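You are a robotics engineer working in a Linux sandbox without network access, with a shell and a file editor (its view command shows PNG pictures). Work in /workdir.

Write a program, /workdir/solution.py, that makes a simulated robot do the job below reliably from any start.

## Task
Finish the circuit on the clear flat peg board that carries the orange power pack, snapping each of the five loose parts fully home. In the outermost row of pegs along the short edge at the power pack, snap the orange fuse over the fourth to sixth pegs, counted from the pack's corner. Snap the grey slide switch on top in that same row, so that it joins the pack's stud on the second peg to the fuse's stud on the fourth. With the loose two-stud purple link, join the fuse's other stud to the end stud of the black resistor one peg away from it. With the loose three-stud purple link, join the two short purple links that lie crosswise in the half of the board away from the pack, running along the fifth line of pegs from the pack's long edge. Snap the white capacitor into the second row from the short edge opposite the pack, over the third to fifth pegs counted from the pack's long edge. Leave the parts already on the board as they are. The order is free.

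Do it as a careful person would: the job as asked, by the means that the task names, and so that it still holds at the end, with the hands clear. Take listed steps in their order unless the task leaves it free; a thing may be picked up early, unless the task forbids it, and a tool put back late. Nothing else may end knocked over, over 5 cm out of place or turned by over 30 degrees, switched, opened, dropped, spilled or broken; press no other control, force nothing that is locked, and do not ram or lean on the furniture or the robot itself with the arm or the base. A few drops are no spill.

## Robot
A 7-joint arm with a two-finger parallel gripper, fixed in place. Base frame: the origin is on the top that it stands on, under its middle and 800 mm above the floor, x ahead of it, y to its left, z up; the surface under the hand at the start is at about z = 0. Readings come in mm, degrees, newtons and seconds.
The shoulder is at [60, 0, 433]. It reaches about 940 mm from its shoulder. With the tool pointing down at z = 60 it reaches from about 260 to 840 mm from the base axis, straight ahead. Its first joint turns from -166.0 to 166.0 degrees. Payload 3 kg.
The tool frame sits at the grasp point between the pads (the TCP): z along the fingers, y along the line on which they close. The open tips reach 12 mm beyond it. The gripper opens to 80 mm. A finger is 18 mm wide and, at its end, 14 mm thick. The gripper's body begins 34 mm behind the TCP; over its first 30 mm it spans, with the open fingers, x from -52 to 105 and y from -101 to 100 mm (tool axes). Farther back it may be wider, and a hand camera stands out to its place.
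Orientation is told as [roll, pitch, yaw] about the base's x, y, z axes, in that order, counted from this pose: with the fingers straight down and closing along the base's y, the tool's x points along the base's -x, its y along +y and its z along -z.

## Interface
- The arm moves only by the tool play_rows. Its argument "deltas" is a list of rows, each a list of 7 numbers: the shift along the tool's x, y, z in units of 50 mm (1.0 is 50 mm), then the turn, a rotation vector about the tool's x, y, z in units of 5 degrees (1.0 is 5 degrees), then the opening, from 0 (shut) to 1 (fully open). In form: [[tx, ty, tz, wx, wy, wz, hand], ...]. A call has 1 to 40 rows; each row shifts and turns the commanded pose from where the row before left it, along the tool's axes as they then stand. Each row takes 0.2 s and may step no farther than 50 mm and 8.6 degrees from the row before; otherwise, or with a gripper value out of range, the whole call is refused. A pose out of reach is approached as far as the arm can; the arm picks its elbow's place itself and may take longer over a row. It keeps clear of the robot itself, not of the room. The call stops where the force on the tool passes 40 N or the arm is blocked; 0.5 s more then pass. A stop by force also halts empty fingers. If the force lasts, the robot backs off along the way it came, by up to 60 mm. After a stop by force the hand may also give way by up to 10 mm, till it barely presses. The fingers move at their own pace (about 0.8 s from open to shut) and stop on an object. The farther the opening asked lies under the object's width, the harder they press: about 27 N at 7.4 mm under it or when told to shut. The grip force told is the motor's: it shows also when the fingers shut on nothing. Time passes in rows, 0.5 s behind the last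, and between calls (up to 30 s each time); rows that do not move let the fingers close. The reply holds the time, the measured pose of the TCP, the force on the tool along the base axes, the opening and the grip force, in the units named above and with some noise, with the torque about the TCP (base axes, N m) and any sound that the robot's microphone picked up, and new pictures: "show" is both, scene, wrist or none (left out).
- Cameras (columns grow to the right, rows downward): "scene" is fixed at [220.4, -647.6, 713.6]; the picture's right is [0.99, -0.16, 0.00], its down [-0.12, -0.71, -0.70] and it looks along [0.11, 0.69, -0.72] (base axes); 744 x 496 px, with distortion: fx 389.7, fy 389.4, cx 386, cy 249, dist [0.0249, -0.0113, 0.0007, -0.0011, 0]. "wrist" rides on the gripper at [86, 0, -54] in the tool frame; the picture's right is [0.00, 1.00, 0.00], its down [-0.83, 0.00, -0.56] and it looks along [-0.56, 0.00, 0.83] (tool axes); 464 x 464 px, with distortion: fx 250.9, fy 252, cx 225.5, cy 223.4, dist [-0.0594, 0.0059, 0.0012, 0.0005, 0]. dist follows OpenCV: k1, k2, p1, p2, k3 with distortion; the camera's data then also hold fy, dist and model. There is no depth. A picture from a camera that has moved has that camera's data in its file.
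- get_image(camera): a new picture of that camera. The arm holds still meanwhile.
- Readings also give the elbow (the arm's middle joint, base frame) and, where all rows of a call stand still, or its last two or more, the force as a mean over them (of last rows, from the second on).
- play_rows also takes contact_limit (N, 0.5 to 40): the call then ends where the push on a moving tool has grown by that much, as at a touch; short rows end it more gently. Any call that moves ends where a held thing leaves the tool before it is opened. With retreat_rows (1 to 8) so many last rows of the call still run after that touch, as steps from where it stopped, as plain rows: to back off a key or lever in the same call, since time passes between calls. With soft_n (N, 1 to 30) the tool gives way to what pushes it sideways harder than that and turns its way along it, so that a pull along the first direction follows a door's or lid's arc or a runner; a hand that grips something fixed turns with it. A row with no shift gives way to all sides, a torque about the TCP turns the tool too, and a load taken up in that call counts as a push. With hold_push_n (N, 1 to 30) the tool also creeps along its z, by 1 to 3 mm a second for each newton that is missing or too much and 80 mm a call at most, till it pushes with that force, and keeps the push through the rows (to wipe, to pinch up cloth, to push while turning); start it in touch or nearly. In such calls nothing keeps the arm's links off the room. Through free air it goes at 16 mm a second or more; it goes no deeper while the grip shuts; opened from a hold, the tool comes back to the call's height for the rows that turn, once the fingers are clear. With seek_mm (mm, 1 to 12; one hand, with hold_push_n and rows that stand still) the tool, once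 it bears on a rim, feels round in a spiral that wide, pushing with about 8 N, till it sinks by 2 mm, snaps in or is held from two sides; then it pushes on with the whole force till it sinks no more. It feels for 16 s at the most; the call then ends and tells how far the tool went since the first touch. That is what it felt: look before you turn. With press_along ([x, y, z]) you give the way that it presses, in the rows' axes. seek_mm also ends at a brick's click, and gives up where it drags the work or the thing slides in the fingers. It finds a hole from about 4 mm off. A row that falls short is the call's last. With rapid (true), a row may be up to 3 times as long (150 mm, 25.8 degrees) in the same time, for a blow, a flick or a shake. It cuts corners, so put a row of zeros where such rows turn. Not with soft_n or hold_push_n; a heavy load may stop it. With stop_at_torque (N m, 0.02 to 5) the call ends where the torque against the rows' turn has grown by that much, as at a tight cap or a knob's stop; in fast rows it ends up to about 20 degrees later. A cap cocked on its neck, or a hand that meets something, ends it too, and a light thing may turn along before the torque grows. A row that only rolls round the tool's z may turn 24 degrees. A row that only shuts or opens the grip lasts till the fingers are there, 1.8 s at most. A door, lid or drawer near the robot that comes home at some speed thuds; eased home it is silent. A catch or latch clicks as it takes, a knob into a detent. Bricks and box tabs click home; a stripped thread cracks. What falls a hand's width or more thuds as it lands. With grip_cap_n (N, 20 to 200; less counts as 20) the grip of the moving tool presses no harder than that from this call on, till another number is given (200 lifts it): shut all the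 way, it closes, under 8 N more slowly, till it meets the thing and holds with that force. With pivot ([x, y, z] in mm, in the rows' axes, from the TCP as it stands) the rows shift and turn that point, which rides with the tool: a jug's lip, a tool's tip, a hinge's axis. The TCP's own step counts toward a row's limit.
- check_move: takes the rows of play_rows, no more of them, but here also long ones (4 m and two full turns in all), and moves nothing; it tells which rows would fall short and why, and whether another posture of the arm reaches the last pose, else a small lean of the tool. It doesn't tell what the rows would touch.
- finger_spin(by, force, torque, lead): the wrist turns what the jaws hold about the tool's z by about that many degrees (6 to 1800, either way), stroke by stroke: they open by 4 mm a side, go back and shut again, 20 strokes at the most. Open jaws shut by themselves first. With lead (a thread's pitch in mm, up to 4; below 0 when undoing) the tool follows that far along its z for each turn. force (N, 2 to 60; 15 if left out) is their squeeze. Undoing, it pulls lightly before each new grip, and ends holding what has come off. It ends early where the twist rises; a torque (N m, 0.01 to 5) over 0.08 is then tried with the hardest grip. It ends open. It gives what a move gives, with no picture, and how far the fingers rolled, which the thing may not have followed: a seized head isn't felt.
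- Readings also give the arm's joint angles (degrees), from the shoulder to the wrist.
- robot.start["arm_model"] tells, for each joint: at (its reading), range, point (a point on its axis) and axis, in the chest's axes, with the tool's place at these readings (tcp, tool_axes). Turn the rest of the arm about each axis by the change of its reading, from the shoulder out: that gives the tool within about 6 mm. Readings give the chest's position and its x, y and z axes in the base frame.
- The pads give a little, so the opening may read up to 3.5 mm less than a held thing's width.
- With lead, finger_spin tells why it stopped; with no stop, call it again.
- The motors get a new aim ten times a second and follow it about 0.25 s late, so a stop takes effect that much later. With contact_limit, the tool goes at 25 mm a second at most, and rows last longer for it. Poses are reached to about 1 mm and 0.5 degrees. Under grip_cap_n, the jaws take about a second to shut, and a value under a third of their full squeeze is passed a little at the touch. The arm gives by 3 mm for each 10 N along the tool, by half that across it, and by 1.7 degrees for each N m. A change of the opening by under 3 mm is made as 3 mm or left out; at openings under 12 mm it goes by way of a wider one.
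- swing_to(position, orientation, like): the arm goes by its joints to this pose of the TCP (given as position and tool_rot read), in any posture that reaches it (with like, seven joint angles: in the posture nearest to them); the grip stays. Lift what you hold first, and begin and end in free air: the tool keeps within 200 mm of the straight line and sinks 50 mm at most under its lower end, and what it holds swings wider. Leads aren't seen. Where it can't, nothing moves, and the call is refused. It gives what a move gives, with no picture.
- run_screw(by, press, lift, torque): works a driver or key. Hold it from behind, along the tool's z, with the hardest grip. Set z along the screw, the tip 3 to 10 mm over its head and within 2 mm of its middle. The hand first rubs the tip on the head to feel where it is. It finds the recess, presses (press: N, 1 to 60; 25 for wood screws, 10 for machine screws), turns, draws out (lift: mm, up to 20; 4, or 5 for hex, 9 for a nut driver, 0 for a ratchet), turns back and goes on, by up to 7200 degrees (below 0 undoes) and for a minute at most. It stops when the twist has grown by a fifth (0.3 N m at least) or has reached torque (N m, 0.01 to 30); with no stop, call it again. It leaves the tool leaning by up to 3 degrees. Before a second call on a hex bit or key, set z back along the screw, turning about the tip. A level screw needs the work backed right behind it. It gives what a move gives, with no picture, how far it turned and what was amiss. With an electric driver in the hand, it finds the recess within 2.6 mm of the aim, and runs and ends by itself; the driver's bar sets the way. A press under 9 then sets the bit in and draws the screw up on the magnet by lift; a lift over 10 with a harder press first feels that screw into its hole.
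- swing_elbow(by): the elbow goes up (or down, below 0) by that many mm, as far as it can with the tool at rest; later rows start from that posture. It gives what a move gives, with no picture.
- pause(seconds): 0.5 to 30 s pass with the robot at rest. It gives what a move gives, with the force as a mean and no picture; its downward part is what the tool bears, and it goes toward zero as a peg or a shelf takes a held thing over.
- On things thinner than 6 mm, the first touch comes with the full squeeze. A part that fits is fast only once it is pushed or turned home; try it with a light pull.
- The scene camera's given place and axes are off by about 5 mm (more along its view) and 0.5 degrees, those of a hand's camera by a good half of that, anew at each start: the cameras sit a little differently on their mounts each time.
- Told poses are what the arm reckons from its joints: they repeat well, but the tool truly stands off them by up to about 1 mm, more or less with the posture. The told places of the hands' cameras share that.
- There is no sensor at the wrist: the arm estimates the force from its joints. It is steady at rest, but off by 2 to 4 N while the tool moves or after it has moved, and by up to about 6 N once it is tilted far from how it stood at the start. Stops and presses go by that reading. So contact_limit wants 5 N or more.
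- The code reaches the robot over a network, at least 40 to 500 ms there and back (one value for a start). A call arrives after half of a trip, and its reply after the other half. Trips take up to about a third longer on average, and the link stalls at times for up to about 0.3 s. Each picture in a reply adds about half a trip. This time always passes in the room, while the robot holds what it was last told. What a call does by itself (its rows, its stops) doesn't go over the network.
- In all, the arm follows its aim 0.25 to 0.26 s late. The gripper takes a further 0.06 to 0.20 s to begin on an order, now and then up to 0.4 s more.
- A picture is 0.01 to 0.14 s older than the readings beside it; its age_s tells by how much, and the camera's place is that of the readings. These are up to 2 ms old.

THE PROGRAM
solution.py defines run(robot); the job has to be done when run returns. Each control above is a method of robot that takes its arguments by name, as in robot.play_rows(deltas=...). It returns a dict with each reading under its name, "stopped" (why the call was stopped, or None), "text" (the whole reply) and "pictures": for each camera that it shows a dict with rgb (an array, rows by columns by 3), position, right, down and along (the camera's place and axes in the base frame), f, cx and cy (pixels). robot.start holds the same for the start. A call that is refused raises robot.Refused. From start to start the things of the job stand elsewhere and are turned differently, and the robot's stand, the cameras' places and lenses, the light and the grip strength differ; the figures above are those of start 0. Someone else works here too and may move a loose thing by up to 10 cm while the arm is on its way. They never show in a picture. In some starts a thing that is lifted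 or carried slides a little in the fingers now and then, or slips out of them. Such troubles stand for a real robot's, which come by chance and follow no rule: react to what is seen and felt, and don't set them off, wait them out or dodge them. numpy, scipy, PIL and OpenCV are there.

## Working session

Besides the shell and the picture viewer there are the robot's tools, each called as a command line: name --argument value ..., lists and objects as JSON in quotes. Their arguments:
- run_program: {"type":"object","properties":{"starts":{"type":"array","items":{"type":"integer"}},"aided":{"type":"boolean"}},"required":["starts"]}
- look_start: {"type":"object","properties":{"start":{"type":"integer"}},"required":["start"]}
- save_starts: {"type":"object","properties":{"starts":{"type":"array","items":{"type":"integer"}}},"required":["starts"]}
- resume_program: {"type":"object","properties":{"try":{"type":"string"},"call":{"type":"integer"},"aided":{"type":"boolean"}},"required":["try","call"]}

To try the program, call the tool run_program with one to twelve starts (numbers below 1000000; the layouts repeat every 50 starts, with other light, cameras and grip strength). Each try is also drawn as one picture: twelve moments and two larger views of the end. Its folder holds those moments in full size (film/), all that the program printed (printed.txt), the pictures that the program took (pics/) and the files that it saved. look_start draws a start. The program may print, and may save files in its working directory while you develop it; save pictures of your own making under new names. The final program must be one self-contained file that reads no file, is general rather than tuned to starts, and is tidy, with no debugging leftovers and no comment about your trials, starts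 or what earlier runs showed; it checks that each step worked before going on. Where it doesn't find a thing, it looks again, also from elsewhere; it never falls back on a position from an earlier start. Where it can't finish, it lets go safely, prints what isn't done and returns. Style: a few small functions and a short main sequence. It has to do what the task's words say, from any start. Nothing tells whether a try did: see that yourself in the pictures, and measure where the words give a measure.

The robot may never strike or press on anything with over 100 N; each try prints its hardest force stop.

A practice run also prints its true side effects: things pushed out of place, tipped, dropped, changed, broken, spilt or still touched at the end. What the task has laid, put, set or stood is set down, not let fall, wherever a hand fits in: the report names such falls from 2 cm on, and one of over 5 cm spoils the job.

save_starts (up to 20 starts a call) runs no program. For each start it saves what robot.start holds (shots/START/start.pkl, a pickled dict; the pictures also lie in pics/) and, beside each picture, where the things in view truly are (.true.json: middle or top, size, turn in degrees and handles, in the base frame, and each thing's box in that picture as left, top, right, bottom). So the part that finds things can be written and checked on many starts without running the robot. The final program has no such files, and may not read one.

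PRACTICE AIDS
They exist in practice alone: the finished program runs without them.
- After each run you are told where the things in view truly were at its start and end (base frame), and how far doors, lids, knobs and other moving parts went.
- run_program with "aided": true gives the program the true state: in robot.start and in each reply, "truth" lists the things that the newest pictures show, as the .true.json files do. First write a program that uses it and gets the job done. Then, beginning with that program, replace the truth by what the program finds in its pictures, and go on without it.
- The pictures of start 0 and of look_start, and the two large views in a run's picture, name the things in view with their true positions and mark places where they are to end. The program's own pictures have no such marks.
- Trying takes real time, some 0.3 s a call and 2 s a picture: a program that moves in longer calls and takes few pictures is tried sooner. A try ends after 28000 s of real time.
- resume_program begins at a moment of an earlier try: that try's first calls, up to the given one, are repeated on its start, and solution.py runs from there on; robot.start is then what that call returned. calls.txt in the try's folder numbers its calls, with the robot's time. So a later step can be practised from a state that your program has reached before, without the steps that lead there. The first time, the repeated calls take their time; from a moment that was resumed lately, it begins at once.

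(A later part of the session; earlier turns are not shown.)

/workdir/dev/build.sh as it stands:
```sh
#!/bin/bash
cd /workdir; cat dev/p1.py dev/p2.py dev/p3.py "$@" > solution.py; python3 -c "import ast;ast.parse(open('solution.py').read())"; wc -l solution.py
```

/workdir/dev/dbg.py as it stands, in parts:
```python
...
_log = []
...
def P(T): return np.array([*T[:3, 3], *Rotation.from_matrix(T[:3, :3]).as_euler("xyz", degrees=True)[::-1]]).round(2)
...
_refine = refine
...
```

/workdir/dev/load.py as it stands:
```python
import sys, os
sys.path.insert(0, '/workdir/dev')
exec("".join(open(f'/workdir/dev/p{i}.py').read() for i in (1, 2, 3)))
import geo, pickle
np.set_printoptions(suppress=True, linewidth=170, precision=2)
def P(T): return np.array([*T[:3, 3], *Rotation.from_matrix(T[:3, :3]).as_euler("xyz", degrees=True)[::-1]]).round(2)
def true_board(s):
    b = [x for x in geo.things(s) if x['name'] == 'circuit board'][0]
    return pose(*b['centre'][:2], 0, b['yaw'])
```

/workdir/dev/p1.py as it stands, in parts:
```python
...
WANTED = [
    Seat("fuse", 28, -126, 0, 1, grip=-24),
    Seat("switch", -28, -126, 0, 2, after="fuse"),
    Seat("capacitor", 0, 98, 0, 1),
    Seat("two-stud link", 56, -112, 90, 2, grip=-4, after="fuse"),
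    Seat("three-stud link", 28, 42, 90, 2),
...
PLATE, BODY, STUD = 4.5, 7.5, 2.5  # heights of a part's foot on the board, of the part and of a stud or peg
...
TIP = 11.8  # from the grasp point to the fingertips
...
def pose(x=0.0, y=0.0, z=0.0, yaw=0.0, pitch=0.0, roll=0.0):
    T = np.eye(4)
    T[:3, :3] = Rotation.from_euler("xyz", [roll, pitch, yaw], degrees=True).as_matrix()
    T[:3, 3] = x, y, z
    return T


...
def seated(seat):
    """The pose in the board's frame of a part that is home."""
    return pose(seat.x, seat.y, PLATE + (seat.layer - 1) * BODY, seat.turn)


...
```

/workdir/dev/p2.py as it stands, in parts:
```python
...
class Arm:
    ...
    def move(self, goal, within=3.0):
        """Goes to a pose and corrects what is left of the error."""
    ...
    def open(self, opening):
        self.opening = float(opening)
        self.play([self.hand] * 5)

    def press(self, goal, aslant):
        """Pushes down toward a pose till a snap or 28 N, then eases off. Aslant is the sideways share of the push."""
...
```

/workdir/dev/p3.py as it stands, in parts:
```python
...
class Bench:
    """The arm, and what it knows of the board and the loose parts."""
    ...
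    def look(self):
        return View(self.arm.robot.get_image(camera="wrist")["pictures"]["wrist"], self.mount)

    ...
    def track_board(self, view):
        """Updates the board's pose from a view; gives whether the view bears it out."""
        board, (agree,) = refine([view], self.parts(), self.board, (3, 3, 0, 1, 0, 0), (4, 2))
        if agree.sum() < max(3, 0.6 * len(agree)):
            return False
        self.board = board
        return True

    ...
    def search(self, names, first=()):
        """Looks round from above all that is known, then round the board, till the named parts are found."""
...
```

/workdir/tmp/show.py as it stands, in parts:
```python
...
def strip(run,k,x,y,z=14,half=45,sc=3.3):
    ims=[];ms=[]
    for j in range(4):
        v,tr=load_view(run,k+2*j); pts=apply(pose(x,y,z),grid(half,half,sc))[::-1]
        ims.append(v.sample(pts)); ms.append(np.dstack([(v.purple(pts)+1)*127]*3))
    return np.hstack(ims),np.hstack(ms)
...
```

```bash
cd /workdir && cat tmp/sw2.py; python3 tmp/sw2.py 2>&1 | cut -c1-200 | tail -70
```

```text
import glob,re,sys
import numpy as np
exec(open('/workdir/dev/load.py').read())
rows=[]
for f in sorted(glob.glob('runs/0[2-9]*/log.txt')):
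    name='?'; seq=[]; B=None; first={}; rest=None; fm=None
    for l in open(f):
        m=re.match(r'   refine (.*?) \[(.*?)\]',l)
        if m:
            T=pose(*map(float,m[2].split()))
            if m[1]=='board': B=T
            else: name=m[1]; S=T
        if 'place/touch' in l: first[name]=True
        if re.search(r'snap/move t',l): rest=np.array(eval(re.search(r'F (\[.*?\])',l)[1]))
        if re.search(r'snap/press(/touch)? t',l):
            p,r=[np.array(eval(x)) for x in re.findall(r'(\[.*?\])',l)[:2]]; F=np.array(eval(re.search(r'F (\[.*?\])',l)[1]))
            seq.append((p,F,'heard: snap' in l,r,'pop' in l))
        elif seq:
            if first.pop(name0,False) and len(seq)>3:
                z=np.array([s[0][2] for s in seq[:-1]]); k=int(np.argmin(np.diff(z)))+1
                R=H0[:3,:3].T; miss=P(inv(H0)@S0)
                hand=pose(*seq[k-1][0],*seq[k-1][3][::-1]); rel=P(inv(H0)@hand)
                side=abs(rel[3])>90
                if name0=='fuse': fm=miss
                rows.append((f.split('/')[1],name0,any(s[2] for s in seq),any(s[4] for s in seq),miss[[0,1,3]],(R@(seq[k-1][1]-rest)).round(1),(R@(seq[k][1]-rest)).round(1),(R@(seq[k][0]-seq[k-1][0])).round(1),rel[:2].round(1),(R@hand[:3,2]*57.3)[:2].round(1),int(side),fm[[0,1,3]] if fm is not None else None))
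            seq=[]
        if not seq and B is not None and name in [w.name for w in WANTED]: H0=B@seated([w for w in WANTED if w.name==name][0]); S0=S; name0=name
pickle.dump(rows,open('tmp/sw2.pkl','wb'))
for n in [w.name for w in WANTED]:
    rs=[r for r in rows if r[1]==n]; print(n,len(rs),'first snap',sum(r[2] for r in rs),'pop',sum(r[3] for r in rs))
for r in sorted([r for r in rows if r[1]=='switch'],key=lambda r:r[2]):
    print(r[0][:12].ljust(12),'OK ' if r[2] else '-- ','pop' if r[3] else '   ',*[re.sub(r'\s+',' ',str(np.round(x,1))) for x in r[4:] if x is not None])
fuse 34 first snap 34 pop 0
switch 36 first snap 22 pop 2
capacitor 33 first snap 33 pop 0
two-stud link 33 first snap 32 pop 1
three-stud link 29 first snap 29 pop 1
026_start5   --      [-0.2 0.2 -0. ] [-2.1 4.4 15.8] [-2.3 3.3 15.9] [-0.2 0.9 -1.3] [-0. -1.6] [0. 0.3] 0 [ 0.5 -0.3 0.4]
031_start13  --      [-0. -0.1 0. ] [-1.7 0.4 14.8] [-3.4 -1.8 16.8] [-0.6 -0.1 -1.6] [1. 0.9] [-0.2 0.1] 1 [ 0. -0.1 -0.2]
031_start9   --      [ 0.1 -0.3 -0.1] [-0.6 -0.4 10.6] [-2. -0.9 13.7] [-0.5 -0.1 -1.3] [0.5 0.1] [-0.3 -0.1] 1 [ 0.6 -0. -0.8]
033_start105 --      [-0.2 -0.3 -0.5] [-0.2 1. 14.2] [0. 1. 2.2] [-0.3 1.2 -1.2] [ 0.8 -0.8] [0. 0.2] 0 [ 0.2 -0.7 0.1]
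033_start108 --      [-0.1 -0.2 -0. ] [ 0.3 1.2 12.6] [ 2.8 3.7 12.7] [ 0.2 0.4 -1.4] [-0.2 -0.3] [0.2 0.1] 1 [0.1 0.3 0.6]
033_start114 --      [-0.2 0.3 0.3] [-0.7 -0.7 15.2] [ 0.7 -1.2 15.9] [ 0.5 -0.8 -1. ] [-0.6 -0. ] [ 0.3 -0.3] 1 [ 0.4 0.2 -0.4]
045_start110 --      [-0.2 0.3 -0.1] [ 0.9 -0.1 14. ] [ 1. 0.4 14.5] [ 0.6 -0.6 -1.1] [-0.9 0.9] [ 0.2 -0.1] 1 [-0.2 0.2 -0.2]
046_start51  --      [-0. 0.4 0. ] [ 0.1 2.2 14.2] [ 0.9 3.2 14.7] [ 0.5 0.4 -1.2] [-0.8 -1.4] [0.2 0.2] 1 [-0. -0.4 0.4]
046_start58  --      [ 0.2 -0.1 -0.9] [ 1.6 0.7 13. ] [ 2.9 2. 14.7] [-0.2 0. -1.5] [-0.6 -0.2] [-0.1 0. ] 1 [ 0.2 0.2 -0.1]
046_start9   --      [ 0.2 0.3 -0.1] [-1.4 1.1 16.6] [-1.3 0.1 16.5] [-1. -0.2 -1.2] [0.5 0.1] [-0.1 -0. ] 1 [ 0.4 0.1 -0.6]
055_start155 --      [-0. -0.6 1.1] [-0.2 -1.9 16. ] [-0.6 -0.8 16.3] [-0.4 0.6 -1.2] [ 0.6 -0.9] [0. 0.5] 0 [ 0. -0.6 0.6]
055_start156 --      [-0.1 -0.3 -0.1] [-0.1 1.3 14.4] [ 2.5 3.1 17.2] [ 0.1 0.4 -1.5] [-0.5 0. ] [0.2 0.6] 1 [0.3 0.1 0.4]
055_start157 --      [-0.4 -0.3 -0.1] [-2.9 1. 18.2] [-0.3 -0.1 19.1] [ 0.2 0.4 -1. ] [-0.2 -0.9] [0.2 0.1] 1 [-0. -0.6 -2.1]
055_start159 --      [ 0. -0.2 -0.2] [-1.8 -1.2 15.1] [-1.3 -1.9 17.1] [-0.4 -0.2 -1.2] [0.8 0.6] [-0.3 -0. ] 1 [ 0.3 0.2 -2.1]
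026_start0   OK      [ 0. -0.1 -0.4] [ 0.9 -0. 11.8] [ 2.9 -0.5 15.9] [ 0.2 -0.5 -1. ] [-0.7 -0.4] [ 0.1 -0.1] 1 [-0.1 -0. -0. ]
026_start14  OK      [-0.3 0.1 -0.2] [-0.7 -2.1 13.2] [-0.4 -3.5 16.1] [-0.3 -0.5 -0.7] [-0. 0.9] [ 0.5 -0.2] 1 [ 0. 0.1 -0.2]
026_start7   OK  pop [ 0. -0.4 -0.3] [-0.7 1.1 16.4] [ 0.7 0.2 16.4] [ 0.1 0.6 -0.7] [-0.2 0.3] [0.1 0.4] 1 [-0.1 0. 0. ]
031_start16  OK      [-0.3 -0.1 0.2] [ 1.9 0.4 16.7] [ 2. -0.4 3.3] [ 0.9 -0. -1.3] [-0.7 -0.5] [0.4 0. ] 1 [ 0.3 -0.3 0.2]
032_start13  OK      [-0.2 0.2 0. ] [-2.8 -0.6 12.3] [-2.6 -0.7 14.2] [-0.6 0.2 -0.9] [ 1.2 -0.5] [-0.6 -0. ] 1 [ 0.2 0.3 -2. ]
032_start16  OK      [0. 0.1 0.1] [ 2.6 1.4 14.9] [ 2.2 1.2 16.8] [ 0.7 0.1 -0.9] [-1.6 -0.4] [0.4 0.1] 1 [ 0.1 0.2 -0.3]
032_start9   OK      [ 0. -0.2 0. ] [-0.1 -1.6 12.7] [-2.9 -1.6 16.2] [-0.1 -0.1 -1.1] [ 0.3 -0.2] [-0.2 0. ] 1 [-0.2 -0. 0.4]
033_start100 OK      [-0.4 0.1 -0.2] [ 0.8 -0.1 15. ] [ 1.6 -0.9 14.7] [ 0.1 0.2 -0.9] [-0.2 -0.2] [ 0.3 -0.1] 1
033_start103 OK      [-0.4 -0.4 -0.2] [ 1.1 -1.1 17.7] [ 0.1 -2.4 18.3] [ 0.4 -0.3 -0.7] [-0.2 0.9] [0.5 0. ] 1 [0.1 0. 0.1]
033_start107 OK      [ 0.3 -0.1 0.1] [-0.5 0.9 12.5] [ 2. 1.7 13.6] [-0.1 0.3 -1.3] [-0.2 -0.2] [0.2 0.1] 1 [ 0.5 -0.1 -0.3]
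045_start113 OK      [0.1 0.3 0.3] [-1.4 0.6 12.3] [-3.8 -0.2 15.9] [-0.5 0.1 -0.9] [0.2 0.5] [-0.3 0. ] 1 [-0.3 -0.1 -0.4]
045_start116 OK      [-0.3 -0.1 0.1] [ 0.8 0.7 13.4] [ 0.8 1. 15.9] [ 0.2 -0.1 -0.7] [-0.7 0.1] [0.5 0. ] 1 [-0.1 0.1 -0.3]
045_start9   OK      [-0. -0. -0.1] [-1.3 0. 12.6] [-3.1 -1.1 16.2] [-0.5 -0.1 -1. ] [ 1.7 -0.1] [0.2 0.1] 1 [ 0.4 -0.2 -0.2]
046_start116 OK      [-0.1 -0.2 0.1] [ 2.3 -0.7 11.9] [ 2. 0.8 14.6] [ 0.2 0.4 -1.2] [-0.4 -0.4] [ 0.1 -0.1] 1 [ 0.3 0.1 -0.1]
046_start62  OK      [-0.2 -0.1 0.1] [-0.9 1.5 16.7] [-0.9 3. 18.6] [ 0. 0.2 -0.7] [ 0.3 -1. ] [0.2 0.2] 1 [ 0. -0.2 0.2]
046_start67  OK      [-0.3 -0.4 0.6] [ 0.7 -1. 16.7] [ 0.9 -3.5 10.9] [ 0.2 -0.2 -1.1] [ 0.1 -0.3] [-0. -0.2] 1 [ 0.4 -0.1 -0.2]
055_start150 OK      [-0.2 -0. -0.3] [ 0. -0.4 15.4] [ 0.8 -0.9 16.7] [ 0.4 -0.3 -0.7] [-0.4 -0.2] [ 0.4 -0.1] 1
055_start151 OK  pop [-0. 0.3 0.3] [ 1.9 4. 15.8] [ 2.6 5.6 17.2] [ 0.4 0.6 -0.7] [-0.2 -0.6] [0.2 0.3] 1 [ 0.3 -0.1 0.4]
055_start152 OK      [-0.3 0. -0.1] [-0.3 -0.9 17.3] [-0.3 -1.6 19.9] [ 0.1 -0.1 -1. ] [0.2 0.1] [ 0.2 -0.2] 1 [-0.1 0.3 2.9]
055_start153 OK      [-0.3 0.2 -0.3] [-0.7 0.6 12. ] [ 1.8 -2. 15. ] [-0.3 -0.3 -1. ] [0.2 0.7] [ 0.4 -0.2] 1 [ 0. 0.2 -0. ]
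055_start154 OK      [-0.1 0.1 -0.2] [ 1.1 1.6 10.6] [ 2.4 2. 13.1] [ 0.2 0.4 -0.8] [-0.4 -0.7] [0.4 0.1] 1 [ 0.2 -0.4 0.4]
055_start158 OK      [0. 0.3 0.3] [ 2.8 4.3 17.4] [ 1.8 1.8 17.2] [ 0.3 0.6 -0.9] [-0.8 -1. ] [0.2 0.1] 1 [ 0.1 -0.1 1.1]
```

```bash
cd /workdir && grep -n "snap/\|place/\|release" runs/055_start156/log.txt | cut -c1-170 | awk -F: '$1>200 && $1<345' | head -90; cat dev/x7.py
```

```text
211:#168 place/carry/travel/move t274.6 [486.2, 589.7, 44.3] [0.0, 0.0, -7.6] F [-0.5, 0.3, 0.4] w 21.2 31.0 
212:#169 persist/fit/place/look PIC wrist
215:#170 persist/fit/place/move t276.2 [484.8, 587.0, 25.1] [0.0, 0.8, -8.5] F [-0.9, -0.6, 1.1] w 21.2 31.3 
216:#171 persist/fit/place/move t277.2 [484.9, 588.1, 25.4] [0.0, 0.8, -8.0] F [0.6, 0.2, -1.1] w 21.2 30.7 
217:#172 persist/fit/place/move t278.2 [484.5, 587.1, 25.4] [-0.1, 0.3, -8.0] F [0.8, 0.0, 1.5] w 21.2 31.4 
218:#173 persist/fit/place/look PIC wrist
221:#174 persist/fit/place/move t279.7 [485.2, 587.8, 23.5] [0.0, 0.8, -8.0] F [-1.5, -1.1, 0.8] w 21.2 31.2 
222:#175 persist/fit/place/move t280.7 [484.1, 588.2, 22.6] [0.0, 0.8, -8.0] F [-2.1, -1.2, 0.6] w 21.2 31.2 
223:#176 persist/fit/place/touch t282.6 [484.2, 588.6, 20.2] [0.2, 0.8, -7.5] F [-1.0, -0.5, 2.3] w 21.2 31.0 stopped in row 6: the force on the tool changed by as much a
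224:#177 fit/place/release/open t284.5 [484.2, 588.4, 19.9] [0.2, 0.8, -7.5] F [-0.9, -0.7, 1.3] w 26.3 0.0  mean force: [-0.92, -0.69, 1.46]
225:#178 fit/place/release/move t285.5 [484.3, 588.1, 44.8] [0.2, 0.8, -7.5] F [-1.6, 0.1, 1.0] w 26.3 0.0 
226:#179 fit/snap/miss/look PIC wrist
229:#180 persist/fit/snap/open t288.1 [484.3, 587.9, 44.5] [0.2, 0.8, -7.5] F [-1.6, 0.1, 1.0] w 0.0 23.0  mean force: [-1.55, 0.08, 1.0]
230:#181 persist/fit/snap/move t289.1 [460.9, 592.4, 44.3] [-0.1, -0.1, -8.6] F [0.4, 0.2, 0.9] w 0.0 22.5 
231:#182 persist/fit/snap/move t290.1 [460.7, 592.1, 31.6] [-0.1, -0.1, -8.1] F [0.5, -0.5, 0.7] w 0.0 22.3 
232:#183 fit/snap/press/touch t292.0 [460.5, 592.9, 27.2] [-0.1, -0.1, -8.1] F [-0.1, 1.1, 2.1] w 0.0 21.9 stopped in row 7: the force on the tool changed by as much as w
233:#184 persist/fit/snap/press t293.0 [460.7, 593.3, 27.1] [-0.1, -0.1, -8.1] F [-0.5, -0.3, 4.2] w 0.0 22.5 
234:#185 persist/fit/snap/press t294.0 [460.9, 593.2, 27.0] [0.2, 0.2, -8.0] F [-1.2, -0.1, 6.4] w 0.0 22.7 
235:#186 persist/fit/snap/press t295.0 [461.0, 593.3, 26.9] [0.2, 0.2, -8.0] F [-1.9, -0.9, 8.4] w 0.0 22.3 
236:#187 persist/fit/snap/press t295.9 [461.0, 593.3, 26.9] [0.2, 0.2, -8.1] F [-1.7, -3.1, 12.3] w 0.0 23.0 
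237:#188 persist/fit/snap/press t296.9 [461.3, 593.6, 26.9] [0.3, 0.2, -8.0] F [-2.4, -1.4, 14.5] w 0.0 23.1 
238:#189 persist/fit/snap/press t297.9 [461.2, 593.4, 25.7] [0.3, 0.2, -8.1] F [-2.0, -4.3, 16.4] w 0.0 22.5  heard: snap
239:#190 persist/fit/snap/press t299.4 [460.7, 592.2, 42.0] [0.1, 0.3, -8.1] F [-1.0, 0.4, -0.8] w 0.0 22.5 
260:#207 place/carry/travel/move t325.0 [516.6, 584.6, 86.3] [0.0, 0.0, -8.3] F [-0.1, -0.9, 0.9] w 21.2 30.4 
261:#208 place/carry/travel/move t326.2 [516.5, 583.4, 43.7] [0.0, 0.0, -8.2] F [0.0, -0.5, 1.1] w 21.2 30.4 
262:#209 persist/fit/place/look PIC wrist
265:#210 persist/fit/place/move t327.8 [517.5, 583.7, 32.1] [0.0, 0.0, -8.2] F [-1.8, -2.1, 2.5] w 21.2 30.8 
266:#211 persist/fit/place/move t328.7 [517.3, 584.8, 33.2] [0.1, 0.5, -8.2] F [0.0, 0.3, 2.6] w 21.2 31.2 
267:#212 persist/fit/place/move t329.7 [516.8, 584.9, 32.8] [-0.1, 0.0, -7.7] F [-0.1, 1.6, 0.4] w 21.2 30.6 
268:#213 persist/fit/place/move t330.7 [518.3, 584.3, 32.6] [0.0, 0.5, -8.2] F [-0.4, 0.7, 0.8] w 21.2 31.5 
269:#214 persist/fit/place/look PIC wrist
272:#215 persist/fit/place/move t332.2 [517.3, 583.9, 29.0] [-0.1, 0.0, -8.2] F [0.8, 1.2, 1.2] w 21.2 31.5 
273:#216 persist/fit/place/move t333.2 [517.7, 584.0, 30.3] [0.0, 0.5, -8.2] F [-0.5, 0.4, 0.4] w 21.2 31.3 
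274:#217 persist/fit/place/move t334.2 [516.4, 584.5, 29.0] [-0.1, 0.0, -8.2] F [0.8, -0.2, 0.7] w 21.2 31.0 
275:#218 persist/fit/place/move t335.2 [518.0, 584.1, 30.3] [0.1, 0.5, -8.2] F [0.4, 0.4, 2.0] w 21.2 30.9 
276:#219 persist/fit/place/touch t337.2 [517.2, 585.2, 27.0] [-0.1, -0.1, -8.2] F [1.5, -0.5, 2.7] w 21.2 31.6 stopped in row 7: the force on the tool changed by as much 
277:#220 fit/place/release/open t339.0 [517.3, 585.2, 27.0] [-0.1, -0.1, -8.2] F [1.6, -0.2, 1.8] w 26.3 0.0  mean force: [1.65, -0.23, 1.95]
278:#221 fit/place/release/move t339.9 [516.9, 584.8, 51.9] [-0.1, -0.1, -8.2] F [0.5, -0.3, 1.2] w 26.3 0.2 
279:#222 fit/snap/miss/look PIC wrist
282:#223 persist/fit/snap/open t342.4 [516.9, 584.7, 51.6] [-0.1, -0.1, -8.2] F [0.5, -0.2, 1.2] w 13.3 0.2  mean force: [0.48, -0.21, 1.22]
283:#224 persist/fit/snap/move t343.3 [516.9, 584.7, 51.6] [-0.1, -0.1, -8.2] F [0.5, -0.2, 1.2] w 13.3 0.1 
284:#225 persist/fit/snap/move t344.3 [516.7, 584.9, 39.0] [0.0, 0.4, -8.2] F [-2.0, 0.8, -0.7] w 13.3 0.0 
285:#226 fit/snap/press/touch t346.6 [515.7, 585.4, 32.7] [0.3, -0.2, -8.2] F [0.7, -1.1, 3.2] w 13.3 0.2 stopped in row 9: the force on the tool changed by as much as wa
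286:#227 persist/fit/snap/press t347.6 [516.4, 585.2, 32.7] [0.4, -0.1, -8.2] F [0.2, -1.1, 4.2] w 13.1 0.0 
287:#228 persist/fit/snap/press t348.5 [516.6, 585.1, 32.6] [0.4, -0.1, -8.2] F [-1.1, -0.9, 7.5] w 13.1 0.2 
288:#229 persist/fit/snap/press t349.5 [516.7, 585.1, 32.5] [0.4, -0.1, -8.2] F [-1.8, -1.4, 9.4] w 13.3 0.4 
289:#230 persist/fit/snap/press t350.5 [516.8, 585.1, 32.4] [0.5, -0.2, -8.1] F [-2.4, -1.3, 12.4] w 13.1 0.0 
290:#231 persist/fit/snap/press t351.4 [516.8, 584.9, 32.4] [0.6, -0.2, -8.1] F [-2.1, -0.5, 13.7] w 13.1 0.1 
291:#232 persist/fit/snap/press t352.4 [516.6, 584.5, 30.9] [0.6, -0.2, -8.1] F [-4.9, -1.9, 16.5] w 13.3 0.3 
292:#233 persist/fit/snap/press t353.4 [516.6, 584.4, 30.9] [0.6, -0.1, -8.1] F [-2.8, 1.0, 17.2] w 13.3 0.2 
293:#234 persist/fit/snap/press t354.4 [516.7, 584.4, 30.9] [0.6, -0.1, -8.1] F [-3.4, 0.0, 19.1] w 13.3 0.3 
294:#235 persist/fit/snap/press t355.3 [516.7, 584.4, 30.8] [0.8, -0.2, -8.1] F [-1.4, 0.5, 21.7] w 13.3 0.4 
295:#236 persist/fit/snap/press t356.3 [516.7, 584.3, 30.8] [0.9, -0.3, -8.1] F [-0.2, 2.4, 22.7] w 13.3 0.4 
296:#237 persist/fit/snap/press t357.3 [516.7, 584.3, 30.8] [0.9, -0.2, -8.1] F [-3.9, 0.4, 26.9] w 13.3 0.3 
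297:#238 persist/fit/snap/press t358.3 [516.7, 584.2, 30.8] [1.0, -0.3, -8.0] F [-0.7, 2.2, 27.6] w 13.3 0.1 
298:#239 persist/fit/snap/press t360.0 [516.5, 585.0, 47.4] [0.1, -0.1, -8.1] F [0.1, -1.3, -1.1] w 13.3 0.0 
299:#240 persist/fit/snap/open t361.8 [516.5, 585.3, 47.8] [0.2, -0.1, -8.1] F [0.6, -1.3, -0.4] w 30.2 0.1  mean force: [0.69, -1.29, -0.39]
300:#241 fit/snap/miss/look PIC wrist
303:#242 persist/fit/snap/open t364.1 [516.5, 585.3, 47.7] [0.2, -0.1, -8.1] F [0.7, -1.3, -0.4] w 13.3 0.1  mean force: [0.68, -1.31, -0.39]
304:#243 persist/fit/snap/move t365.1 [517.6, 585.1, 51.0] [0.2, -0.1, -8.1] F [0.2, -1.9, -0.1] w 13.3 0.1 
305:#244 persist/fit/snap/move t366.1 [517.3, 584.2, 39.4] [-0.3, 0.0, -8.1] F [-1.4, -0.4, 1.1] w 13.3 0.1 
306:#245 fit/snap/press/touch t369.0 [517.2, 584.8, 31.2] [-0.2, 0.0, -8.1] F [0.9, -0.1, 5.4] w 13.3 0.3 
307:#246 persist/fit/snap/press t370.0 [517.8, 585.8, 31.2] [-0.3, 0.0, -8.1] F [-0.9, -2.5, 8.7] w 13.3 0.4 
308:#247 persist/fit/snap/press t371.0 [518.3, 586.1, 31.1] [-0.2, 0.0, -8.1] F [-1.2, -1.4, 9.9] w 13.3 0.2 
309:#248 persist/fit/snap/press t372.0 [518.3, 586.0, 31.1] [0.1, -0.1, -8.3] F [-3.8, -2.6, 13.5] w 13.3 0.4 
310:#249 persist/fit/snap/press t372.9 [519.0, 586.4, 31.1] [0.2, -0.1, -8.3] F [-5.6, -2.6, 15.5] w 13.3 0.4 
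311:#250 persist/fit/snap/press t373.9 [519.2, 586.4, 31.1] [0.2, -0.1, -8.3] F [-7.0, -3.0, 18.8] w 13.3 0.0 
312:#251 persist/fit/snap/press t374.9 [519.2, 586.3, 31.1] [0.3, -0.1, -8.3] F [-6.0, -1.3, 19.6] w 13.3 0.5 
313:#252 persist/fit/snap/press t375.9 [519.3, 586.4, 31.0] [0.3, -0.1, -8.3] F [-7.7, -3.3, 23.8] w 13.3 0.2 
314:#253 persist/fit/snap/press t376.8 [519.5, 586.3, 31.0] [0.4, -0.1, -8.3] F [-8.6, -1.6, 24.9] w 13.3 0.6 
315:#254 persist/fit/snap/press t377.8 [519.6, 586.2, 30.8] [0.4, -0.1, -8.3] F [-10.4, -3.7, 29.0] w 13.3 0.0 
316:#255 persist/fit/snap/press t378.8 [519.8, 586.1, 30.8] [0.5, -0.1, -8.3] F [-9.3, -2.0, 29.8] w 13.3 0.1 
317:#256 persist/fit/snap/press t380.7 [516.9, 585.2, 43.6] [0.0, -0.1, -8.3] F [1.2, 1.1, -0.1] w 13.3 0.1 
318:#257 persist/fit/snap/open t382.7 [517.0, 585.2, 43.6] [0.0, -0.1, -8.3] F [1.2, 1.0, -0.2] w 30.2 0.0  mean force: [1.19, 1.02, -0.21]
319:#258 fit/snap/miss/look PIC wrist
322:#259 persist/fit/snap/open t385.2 [517.0, 585.2, 43.6] [0.0, -0.1, -8.3] F [1.3, 1.1, -0.2] w 13.3 0.1  mean force: [1.21, 1.03, -0.2]
323:#260 persist/fit/snap/move t386.2 [518.2, 585.2, 51.8] [0.0, -0.1, -8.3] F [-0.2, -1.5, 0.7] w 13.3 0.0 
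324:#261 persist/fit/snap/move t387.2 [518.2, 585.2, 39.4] [0.1, 0.4, -7.8] F [-0.3, -1.3, 1.1] w 13.3 0.0 
325:#262 fit/snap/press/touch t390.4 [518.2, 585.8, 31.2] [0.0, 0.1, -8.2] F [-1.1, 1.0, 1.9] w 13.3 0.1 stopped in row 12: the force on the tool changed by as much as wa
326:#263 persist/fit/snap/press t391.4 [518.3, 585.9, 31.1] [0.0, 0.1, -8.2] F [-1.5, 0.6, 3.8] w 13.3 0.3 
327:#264 persist/fit/snap/press t392.4 [518.5, 586.2, 31.1] [0.0, 0.0, -8.2] F [-2.7, -0.7, 7.6] w 13.3 0.4 
328:#265 persist/fit/snap/press t393.4 [518.7, 586.4, 31.0] [0.0, 0.0, -8.2] F [-1.1, -2.4, 9.2] w 13.3 0.5 
329:#266 persist/fit/snap/press t394.3 [518.8, 586.5, 30.9] [0.0, 0.0, -8.2] F [-3.0, -2.2, 12.6] w 13.3 0.5 
330:#267 persist/fit/snap/press t395.3 [519.0, 586.7, 30.9] [0.0, 0.0, -8.2] F [-3.6, -2.8, 14.6] w 13.3 0.5 
331:#268 persist/fit/snap/press t396.3 [519.6, 587.6, 31.0] [0.1, 0.0, -8.2] F [-4.4, -2.5, 18.0] w 13.7 1.0 
332:#269 persist/fit/snap/press t397.3 [519.7, 587.6, 31.0] [0.1, 0.0, -8.2] F [-5.4, -3.8, 20.1] w 13.7 0.8 
333:#270 persist/fit/snap/press t398.2 [519.9, 587.8, 30.9] [0.2, 0.0, -8.2] F [-7.1, -3.0, 23.4] w 13.7 1.2 
334:#271 persist/fit/snap/press t399.2 [520.1, 587.9, 30.9] [0.2, 0.0, -8.2] F [-7.9, -3.9, 25.3] w 13.7 0.8 
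335:#272 persist/fit/snap/press t400.2 [520.5, 588.3, 30.8] [0.3, -0.1, -8.2] F [-7.9, -3.3, 28.9] w 13.7 0.9 
336:#273 persist/fit/snap/press t401.2 [520.6, 588.4, 30.8] [0.2, -0.1, -8.2] F [-9.1, -4.5, 31.1] w 13.7 1.2 

# ---- development: watches the fuse at its release
def _run(robot):
    b = Bench(robot); arm = b.arm; seat = WANTED[0]
    b.mount = pose(*MOUNT); b.board = pose(*BOARD0); arm.opening = 0
    def see(tag):
        view = b.look(); b.track_board(view); home = b.board @ seated(seat)
        T, (ag,) = _refine([view], [("fuse", pose())], home @ pose(z=1), (2, 2, 0.5, 2, 1, 0), (3, 2))
        print(tag, P(inv(home) @ T), ag.sum(), "board", P(b.board)[[0, 1, 3]], "hand", P(inv(home) @ arm.hand), arm.force)
    see("held")
    arm.open(26); see("open")
    arm.open(0); see("shut")
    arm.open(26); see("open")
    arm.move(pose(z=25) @ arm.hand); see("up")
_cases = {467: ([-0.07,-1.36,-4.61,-0.24,0.14,-0.09],[352.03,-76.62,0,64.35]), 379: ([-0.95,-1.26,-2.12,-0.09,-0.28,-0.44],[473.95,-287.51,0,-51.48]), 488: ([1.73,0.41,-5.11,0.53,0.08,-0.15],[607.94,-17.13,0,-109.79])}
_run0 = _run
def _run(robot):
    global MOUNT, BOARD0
    MOUNT, BOARD0 = _cases[min(_cases, key=lambda k: abs(k - robot.start["position"][0]))]
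    _run0(robot)
```

```bash
cd /workdir && grep -n "refine board" runs/055_start156/log.txt | awk 'NR<=4 || (NR>8 && NR<30)' | cut -c1-260; grep -n "" runs/055_start156/calls.txt | sed -n 236,243p | cut -c1-160; sed -n 300,303p runs/055_start156/log.txt
```

```text
6:   refine board [580.56 565.37   0.   173.57   0.     0.  ] d [-0.44 -1.41  0.   -1.43  0.    0.  ] ['32/32'] 
23:   refine board [585.06 566.88   0.   173.87   0.     0.  ] d [-4.31 -2.01  0.    0.3   0.    0.  ] ['32/32', '32/32', '32/32', '31/31', '27/27', '32/32', '28/28', '30/30'] [ 1.81  0.36  3.45 -0.07  0.54 -0.13]
76:   refine board [585.06 566.88   0.   173.87   0.     0.  ] d [0. 0. 0. 0. 0. 0.] ['0/0'] 
77:   refine board [585.06 566.88   0.   173.87   0.     0.  ] d [0. 0. 0. 0. 0. 0.] ['0/0'] 
111:   refine board [585.14 566.29   0.   173.98   0.     0.  ] d [-0.15  0.64  0.    0.03  0.    0.  ] ['8/8'] 
148:   refine board [585.79 566.78   0.   173.77   0.     0.  ] d [-0.59 -0.56  0.   -0.21  0.    0.  ] ['8/9'] 
154:   refine board [586.6  566.66   0.   173.24   0.     0.  ] d [-0.82  0.04  0.   -0.53  0.    0.  ] ['4/5'] 
161:   refine board [586.04 566.85   0.   173.84   0.     0.  ] d [ 0.58 -0.12  0.    0.6   0.    0.  ] ['9/11'] 
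182:   refine board [585.83 567.39   0.   174.18   0.     0.  ] d [ 0.26 -0.52  0.    0.34  0.    0.  ] ['11/11'] 
193:   refine board [470.87 463.06   0.   171.86   0.     0.  ] d [-2.99  0.43  0.    1.86  0.    0.  ] ['38/39'] 
213:   refine board [470.56 462.62   0.   171.65   0.     0.  ] d [ 0.25  0.47  0.   -0.21  0.    0.  ] ['7/7'] 
219:   refine board [470.04 462.46   0.   171.64   0.     0.  ] d [ 0.49  0.24  0.   -0.01  0.    0.  ] ['6/6'] 
227:   refine board [470.34 463.24   0.   171.71   0.     0.  ] d [-0.18 -0.81  0.    0.07  0.    0.  ] ['8/8'] 
263:   refine board [471.01 463.5    0.   171.89   0.     0.  ] d [-0.62 -0.35  0.    0.19  0.    0.  ] ['12/12'] 
270:   refine board [470.83 463.66   0.   171.92   0.     0.  ] d [ 0.2  -0.13  0.    0.03  0.    0.  ] ['7/8'] 
280:   refine board [470.73 464.22   0.   171.85   0.     0.  ] d [ 0.18 -0.55  0.   -0.08  0.    0.  ] ['13/15'] 
301:   refine board [471.63 464.     0.   171.83   0.     0.  ] d [-0.93  0.09  0.   -0.02  0.    0.  ] ['11/13'] 
320:   refine board [472.66 464.55   0.   171.88   0.     0.  ] d [-0.94 -0.69  0.    0.05  0.    0.  ] ['10/12'] 
340:   refine board [473.89 464.5    0.   171.92   0.     0.  ] d [-1.23 -0.13  0.    0.04  0.    0.  ] ['11/13'] 
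374:   refine board [474.58 465.11   0.   171.83   0.     0.  ] d [-0.59 -0.69  0.   -0.09  0.    0.  ] ['10/10'] 
381:   refine board [474.66 465.2    0.   171.84   0.     0.  ] d [-0.07 -0.1   0.    0.01  0.    0.  ] ['7/7'] 
391:   refine board [474.98 464.63   0.   171.87   0.     0.  ] d [-0.4   0.52  0.    0.03  0.    0.  ] ['11/15'] 
411:   refine board [475.06 465.01   0.   172.02   0.     0.  ] d [-0.02 -0.39  0.    0.15  0.    0.  ] ['11/11'] 
424:   refine board [591.   569.51   0.   173.01   0.     0.  ] d [ 1.13 -1.42  0.   -1.99  0.    0.  ] ['41/44'] 
236:236 356.3 s play_rows
237:237 357.3 s play_rows
238:238 358.3 s play_rows
239:239 360.0 s play_rows
240:240 361.8 s play_rows
241:241 361.9 s get_image
242:242 364.1 s play_rows
243:243 365.1 s play_rows
#241 fit/snap/miss/look PIC wrist
   refine board [471.63 464.     0.   171.83   0.     0.  ] d [-0.93  0.09  0.   -0.02  0.    0.  ] ['11/13'] 
   refine switch [515.98 584.88  12.88 171.51  -0.2    0.  ] d [ 1.29  0.05 -0.12 -0.32 -0.2  -0.  ] ['3/4'] 
#242 persist/fit/snap/open t364.1 [516.5, 585.3, 47.7] [0.2, -0.1, -8.1] F [0.7, -1.3, -0.4] w 13.3 0.1  mean force: [0.68, -1.31, -0.39]
```

```bash
cd /workdir && cat > dev/x7.py <<'E'

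# ---- development: presses a sunk switch in several ways
def _run(robot):
    b = Bench(robot); arm = b.arm; seat = WANTED[1]
    b.fitted += [WANTED[0]]
    b.mount = pose(1.81, 0.36, 3.45, -0.07, 0.54, -0.13); b.board = pose(471.63, 464.0, 0, 171.83); arm.opening = 13
    for at, aslant in WAYS:
        arm.open(30)
        view = b.look(); b.track_board(view); home = b.board @ seated(seat)
        T, (ag,) = _refine([view], [("switch", pose())], home, (2, 2, 0.1, 2, 1, 0), (3, 2))
        top = home @ pose(at, z=BODY + TIP, yaw=180)
        arm.open(13); arm.move(pose(z=20) @ top); arm.move(pose(z=8) @ top, 0.7)
        n = len(_log)
        arm.press(pose(z=-3) @ top, home[:2, :2] @ np.array(aslant, float))
        print(at, aslant, "miss", P(inv(home) @ T)[:5], *[re.search(r"\[(.*?)\]", l)[1].split(",")[2] + "/" + re.search(r"F \[(.*?)\]", l)[1].split(",")[2].strip() + ("!" * ("snap" in l.split(" w ")[1]) + "?" * ("pop" in l)) for l in _log[n:]])
        arm.move(home @ pose(z=BODY + TIP + 15, yaw=180))
        if arm.latched: break
WAYS = [(0, (0, 0))] * 4 + [(20, (0, 0))] * 2 + [(-12, (0, 0))] * 2
E
dev/build.sh dev/dbg.py dev/x7.py
```

```text
1234 solution.py
```

resume_program --try "runs/055_start156" --call 239 --aided true

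```text
start 156: the program ran to its end; ended at 448 s after 73 calls; force stops 0; side effects: work board was pushed out of place; picture: runs/060_start156/film.png
truly, at the start (base frame, mm): circuit board middle [585.0, 567.0, 4.0], turned 174.0 degrees; main switch middle [177.0, 600.0, 12.0], slid to 0.0 (shut 0.0, open 6.0); slide switch module middle [180.0, 600.0, 5.0], turned 0.0 degrees; short link middle [280.0, 470.0, 5.0], turned 0.0 degrees; fuse module middle [180.0, 680.0, 5.0], turned 0.0 degrees; capacitor module middle [180.0, 760.0, 6.0], turned 0.0 degrees; upper medium link middle [400.0, 470.0, 5.0], turned 0.0 degrees
truly, at the end (base frame, mm): circuit board middle [473.0, 467.0, 4.0], turned 172.0 degrees; main switch middle [522.0, 588.0, 25.0], slid to 0.0 (shut 0.0, open 6.0); slide switch module middle [519.0, 588.0, 17.0], turned 172.0 degrees; power pack middle [556.0, 555.0, 16.0], turned 172.0 degrees; fuse module middle [464.0, 596.0, 10.0], turned 172.0 degrees; short link middle [525.0, 531.0, 10.0], turned 172.0 degrees; lead middle [583.0, 562.0, 43.0]; jack plug middle [564.0, 532.0, 35.0], turned 172.0 degrees; short link middle [458.0, 555.0, 17.0], turned 172.0 degrees; tapped resistor middle [456.0, 541.0, 10.0], turned 172.0 degrees; lower medium link middle [507.0, 505.0, 10.0], turned 172.0 degrees; short link middle [505.0, 491.0, 17.0], turned 172.0 degrees; resistor module middle [428.0, 545.0, 10.0], turned 172.0 degrees; short link middle [422.0, 503.0, 17.0], turned 172.0 degrees; tapped resistor middle [499.0, 450.0, 10.0], turned 172.0 degrees; tapped resistor middle [416.0, 461.0, 10.0], turned 172.0 degrees
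truly, parts that move: main switch slides from 0 (shut) to 6 (open) mm: 0 at the start, 0 to 0 on the way, 0 at the end
0 (0, 0) miss [ 0.63  0.18 -0.    0.08  0.06]  31.2/1.4  31.1/2.7  31.1/6.1  31.2/8.6  31.2/11.2  31.2/13.2  31.1/17.2  31.1/18.1  31.1/20.6  31.1/21.9  31.1/25.6  31.1/27.5  31.1/30.6  46.5/0.9
0 (0, 0) miss [ 0.62  0.24 -0.    0.09  0.06]  31.0/5.2  31.0/8.5  31.0/10.6  30.9/13.3  30.9/14.0  30.9/17.8  30.9/20.0  30.8/22.9  30.8/24.8  30.8/27.2  30.8/28.6  30.8/31.6  43.7/0.5
0 (0, 0) miss [ 0.45  0.38 -0.    0.14  0.04]  31.1/5.0  31.1/8.3  31.1/10.2  31.1/12.9  31.1/15.2  31.1/17.7  31.1/18.7  31.0/22.6  31.0/23.2  31.0/26.2  31.0/28.2  31.0/32.3  43.5/0.5
0 (0, 0) miss [ 0.6   0.35 -0.    0.13  0.06]  31.3/3.7  31.2/5.8  31.2/8.9  31.2/12.2  31.2/13.8  31.2/16.7  31.2/18.6!  45.5/0.8
```

```bash
cd /workdir && sed -i 's/^WAYS = .*/WAYS = [(14, (0, 0))] * 4/' dev/x7.py && dev/build.sh dev/dbg.py dev/x7.py
```

```text
1234 solution.py
```

resume_program --try "runs/055_start156" --call 239

```text
start 156: the program ran to its end; ended at 457 s after 83 calls; force stops 0; side effects: work board was pushed out of place; picture: runs/061_start156/film.png
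truly, at the start (base frame, mm): circuit board middle [585.0, 567.0, 4.0], turned 174.0 degrees; main switch middle [177.0, 600.0, 12.0], slid to 0.0 (shut 0.0, open 6.0); slide switch module middle [180.0, 600.0, 5.0], turned 0.0 degrees; short link middle [280.0, 470.0, 5.0], turned 0.0 degrees; fuse module middle [180.0, 680.0, 5.0], turned 0.0 degrees; capacitor module middle [180.0, 760.0, 6.0], turned 0.0 degrees; upper medium link middle [400.0, 470.0, 5.0], turned 0.0 degrees
truly, at the end (base frame, mm): circuit board middle [473.0, 465.0, 4.0], turned 172.0 degrees; main switch middle [522.0, 585.0, 24.0], slid to 0.0 (shut 0.0, open 6.0); slide switch module middle [519.0, 585.0, 17.0], turned 172.0 degrees; power pack middle [556.0, 553.0, 16.0], turned 172.0 degrees; fuse module middle [463.0, 594.0, 10.0], turned 172.0 degrees; short link middle [524.0, 529.0, 10.0], turned 172.0 degrees; lead middle [583.0, 560.0, 43.0]; jack plug middle [563.0, 530.0, 35.0], turned 172.0 degrees; short link middle [457.0, 553.0, 17.0], turned 172.0 degrees; tapped resistor middle [455.0, 539.0, 10.0], turned 172.0 degrees; lower medium link middle [506.0, 503.0, 10.0], turned 172.0 degrees; short link middle [504.0, 489.0, 17.0], turned 172.0 degrees; resistor module middle [427.0, 543.0, 10.0], turned 172.0 degrees; short link middle [421.0, 501.0, 17.0], turned 172.0 degrees; tapped resistor middle [498.0, 447.0, 10.0], turned 172.0 degrees; tapped resistor middle [415.0, 460.0, 10.0], turned 172.0 degrees
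truly, parts that move: main switch slides from 0 (shut) to 6 (open) mm: 0 at the start, 0 to 0 on the way, 0 at the end
14 (0, 0) miss [ 0.63  0.1  -0.    0.05  0.06]  31.1/5.8  31.1/9.1  31.1/11.2  31.1/13.8  31.1/15.6  31.0/16.7  31.0/20.6  31.0/21.7  31.0/25.6  31.0/26.7  30.9/29.4  43.6/1.5
14 (0, 0) miss [ 0.38  0.28 -0.    0.1   0.04]  31.1/2.5  31.1/5.3  31.0/7.8  31.0/9.7  30.9/12.1  30.9/14.2  30.9/18.2  30.8/19.1  30.8/21.9  30.8/23.9  30.7/26.8  30.7/27.8  30.7/31.9  45.6/1.2
14 (0, 0) miss [ 0.22  0.7  -0.    0.25  0.01]  31.2/2.5  31.1/4.9  31.1/7.7  31.1/9.2  31.0/13.3  31.0/13.8  30.9/18.1  30.9/18.7  30.9/22.8  30.9/23.6  30.8/27.7  30.8/28.5  30.8/32.7  45.7/-0.2
14 (0, 0) miss [ 0.01  0.85 -0.    0.32 -0.01]  31.1/5.2  31.1/7.6  31.0/11.3  31.0/12.2  31.0/15.2  30.9/17.1  30.9/19.2  30.9/22.1  30.9/23.1  30.8/26.8  30.8/27.7  30.8/30.7  42.7/1.7
```

```bash
cd /workdir && sed -i 's/^WAYS = .*/WAYS = [(-12, (0, 0))] * 4/' dev/x7.py && dev/build.sh dev/dbg.py dev/x7.py
```

```text
1234 solution.py
```

resume_program --try "runs/055_start156" --call 239

```text
start 156: the program ran to its end; ended at 443 s after 68 calls; force stops 0; side effects: work board was pushed out of place; picture: runs/062_start156/film.png
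truly, at the start (base frame, mm): circuit board middle [585.0, 567.0, 4.0], turned 174.0 degrees; main switch middle [177.0, 600.0, 12.0], slid to 0.0 (shut 0.0, open 6.0); slide switch module middle [180.0, 600.0, 5.0], turned 0.0 degrees; short link middle [280.0, 470.0, 5.0], turned 0.0 degrees; fuse module middle [180.0, 680.0, 5.0], turned 0.0 degrees; capacitor module middle [180.0, 760.0, 6.0], turned 0.0 degrees; upper medium link middle [400.0, 470.0, 5.0], turned 0.0 degrees
truly, at the end (base frame, mm): circuit board middle [474.0, 466.0, 4.0], turned 172.0 degrees; main switch middle [522.0, 587.0, 25.0], slid to 0.0 (shut 0.0, open 6.0); slide switch module middle [519.0, 587.0, 17.0], turned 172.0 degrees; power pack middle [556.0, 554.0, 16.0], turned 172.0 degrees; fuse module middle [464.0, 595.0, 10.0], turned 172.0 degrees; short link middle [525.0, 530.0, 10.0], turned 172.0 degrees; lead middle [584.0, 561.0, 43.0]; jack plug middle [564.0, 531.0, 35.0], turned 172.0 degrees; short link middle [458.0, 554.0, 17.0], turned 172.0 degrees; tapped resistor middle [456.0, 540.0, 10.0], turned 172.0 degrees; lower medium link middle [507.0, 504.0, 10.0], turned 172.0 degrees; short link middle [505.0, 490.0, 17.0], turned 172.0 degrees; resistor module middle [428.0, 544.0, 10.0], turned 172.0 degrees; short link middle [422.0, 502.0, 17.0], turned 172.0 degrees; tapped resistor middle [499.0, 449.0, 10.0], turned 172.0 degrees; tapped resistor middle [416.0, 461.0, 10.0], turned 172.0 degrees
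truly, parts that move: main switch slides from 0 (shut) to 6 (open) mm: 0 at the start, 0 to 0 on the way, 0 at the end
-12 (0, 0) miss [ 0.63  0.1  -0.    0.05  0.06]  31.0/1.8  30.9/5.1  31.1/7.1  31.1/8.5  31.1/12.2  31.1/13.1  31.1/16.9!  45.4/0.9?
-12 (0, 0) miss [ 0.5   0.3  -0.    0.12  0.05]  31.1/5.9  31.1/9.3  31.1/11.2  31.0/13.9  31.0/15.8  31.0/19.2  31.0/19.8  31.0/23.7  31.0/25.7  30.9/28.6  30.9/29.7  43.1/1.1
-12 (0, 0) miss [ 0.47  0.15 -0.    0.1   0.04]  31.2/0.8  31.1/4.6  31.1/6.0  31.1/7.9  31.1/11.6  31.1/12.8  31.1/16.6  31.1/17.3  31.1/21.1  31.1/22.1  31.0/24.9  31.0/27.0  31.0/29.9  31.0/30.7  46.0/1.5
-12 (0, 0) miss [ 0.18  0.29 -0.    0.13  0.01]  31.2/1.9  31.1/6.4  31.1/7.7  31.1/11.2  31.1/12.1  31.1/14.0  31.1/18.5!  45.4/1.7
```

```bash
cd /workdir && sed -i 's/^WAYS = .*/WAYS = [(21, (0, 0))] * 4/; s/arm.open(13); arm.move/arm.open(0); arm.move/; s/arm.move(pose(z=8) @ top, 0.7)/arm.move(pose(z=10) @ top, 0.7)/' dev/x7.py && dev/build.sh dev/dbg.py dev/x7.py
```

```text
1234 solution.py
```

resume_program --try "runs/055_start156" --call 239

```text
start 156: the program ran to its end; ended at 456 s after 81 calls; force stops 0; side effects: work board was pushed out of place; picture: runs/063_start156/film.png
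truly, at the start (base frame, mm): circuit board middle [585.0, 567.0, 4.0], turned 174.0 degrees; main switch middle [177.0, 600.0, 12.0], slid to 0.0 (shut 0.0, open 6.0); slide switch module middle [180.0, 600.0, 5.0], turned 0.0 degrees; short link middle [280.0, 470.0, 5.0], turned 0.0 degrees; fuse module middle [180.0, 680.0, 5.0], turned 0.0 degrees; capacitor module middle [180.0, 760.0, 6.0], turned 0.0 degrees; upper medium link middle [400.0, 470.0, 5.0], turned 0.0 degrees
truly, at the end (base frame, mm): circuit board middle [474.0, 465.0, 4.0], turned 172.0 degrees; main switch middle [523.0, 586.0, 26.0], slid to 0.0 (shut 0.0, open 6.0); slide switch module middle [520.0, 586.0, 18.0], turned 174.0 degrees; power pack middle [557.0, 552.0, 16.0], turned 172.0 degrees; fuse module middle [464.0, 594.0, 10.0], turned 172.0 degrees; short link middle [525.0, 528.0, 10.0], turned 172.0 degrees; lead middle [584.0, 559.0, 43.0]; jack plug middle [565.0, 530.0, 35.0], turned 172.0 degrees; short link middle [458.0, 552.0, 17.0], turned 172.0 degrees; tapped resistor middle [456.0, 539.0, 10.0], turned 172.0 degrees; lower medium link middle [507.0, 503.0, 10.0], turned 172.0 degrees; short link middle [505.0, 489.0, 17.0], turned 172.0 degrees; resistor module middle [428.0, 543.0, 10.0], turned 172.0 degrees; short link middle [422.0, 501.0, 17.0], turned 172.0 degrees; tapped resistor middle [499.0, 447.0, 10.0], turned 172.0 degrees; tapped resistor middle [416.0, 460.0, 10.0], turned 172.0 degrees
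truly, parts that move: main switch slides from 0 (shut) to 6 (open) mm: 0 at the start, 0 to 0 on the way, 0 at the end
21 (0, 0) miss [ 0.63  0.1  -0.    0.05  0.06]  33.8/3.4  33.6/4.6  33.5/7.7  33.4/9.1  33.3/12.8  33.3/14.1  33.2/17.4  33.2/20.3  33.1/21.1  33.1/23.5  33.1/25.4  33.0/26.5  33.0/28.3  33.0/32.7  48.6/0.9
21 (0, 0) miss [-0.95  0.59  0.    0.22 -0.11]  35.5/3.8  35.3/5.5  34.6/7.9  33.9/8.6  33.7/11.8  33.6/13.0  33.5/15.0  33.4/17.9  33.4/17.7  33.2/19.2  33.3/22.2  33.2/22.5  33.2/29.0  49.7/-0.2
21 (0, 0) miss [-1.07  0.82  0.    0.33 -0.13]  35.4/2.6  35.1/4.8  34.7/6.2  33.9/8.8  33.7/12.1  33.6/13.9  33.5/16.1  33.4/17.7  33.4/23.9  33.5/21.3  33.5/23.6  33.3/29.3  50.0/0.9
21 (0, 0) miss [-0.94  1.04  0.    0.79 -0.13]  35.1/3.1  34.9/5.5  34.3/6.4  33.7/9.0  33.6/10.7  33.5/12.7  33.4/15.7  33.3/17.5  33.3/20.7  33.3/21.7  33.2/29.1  33.2/25.0  33.1/33.1  48.3/-1.0
```

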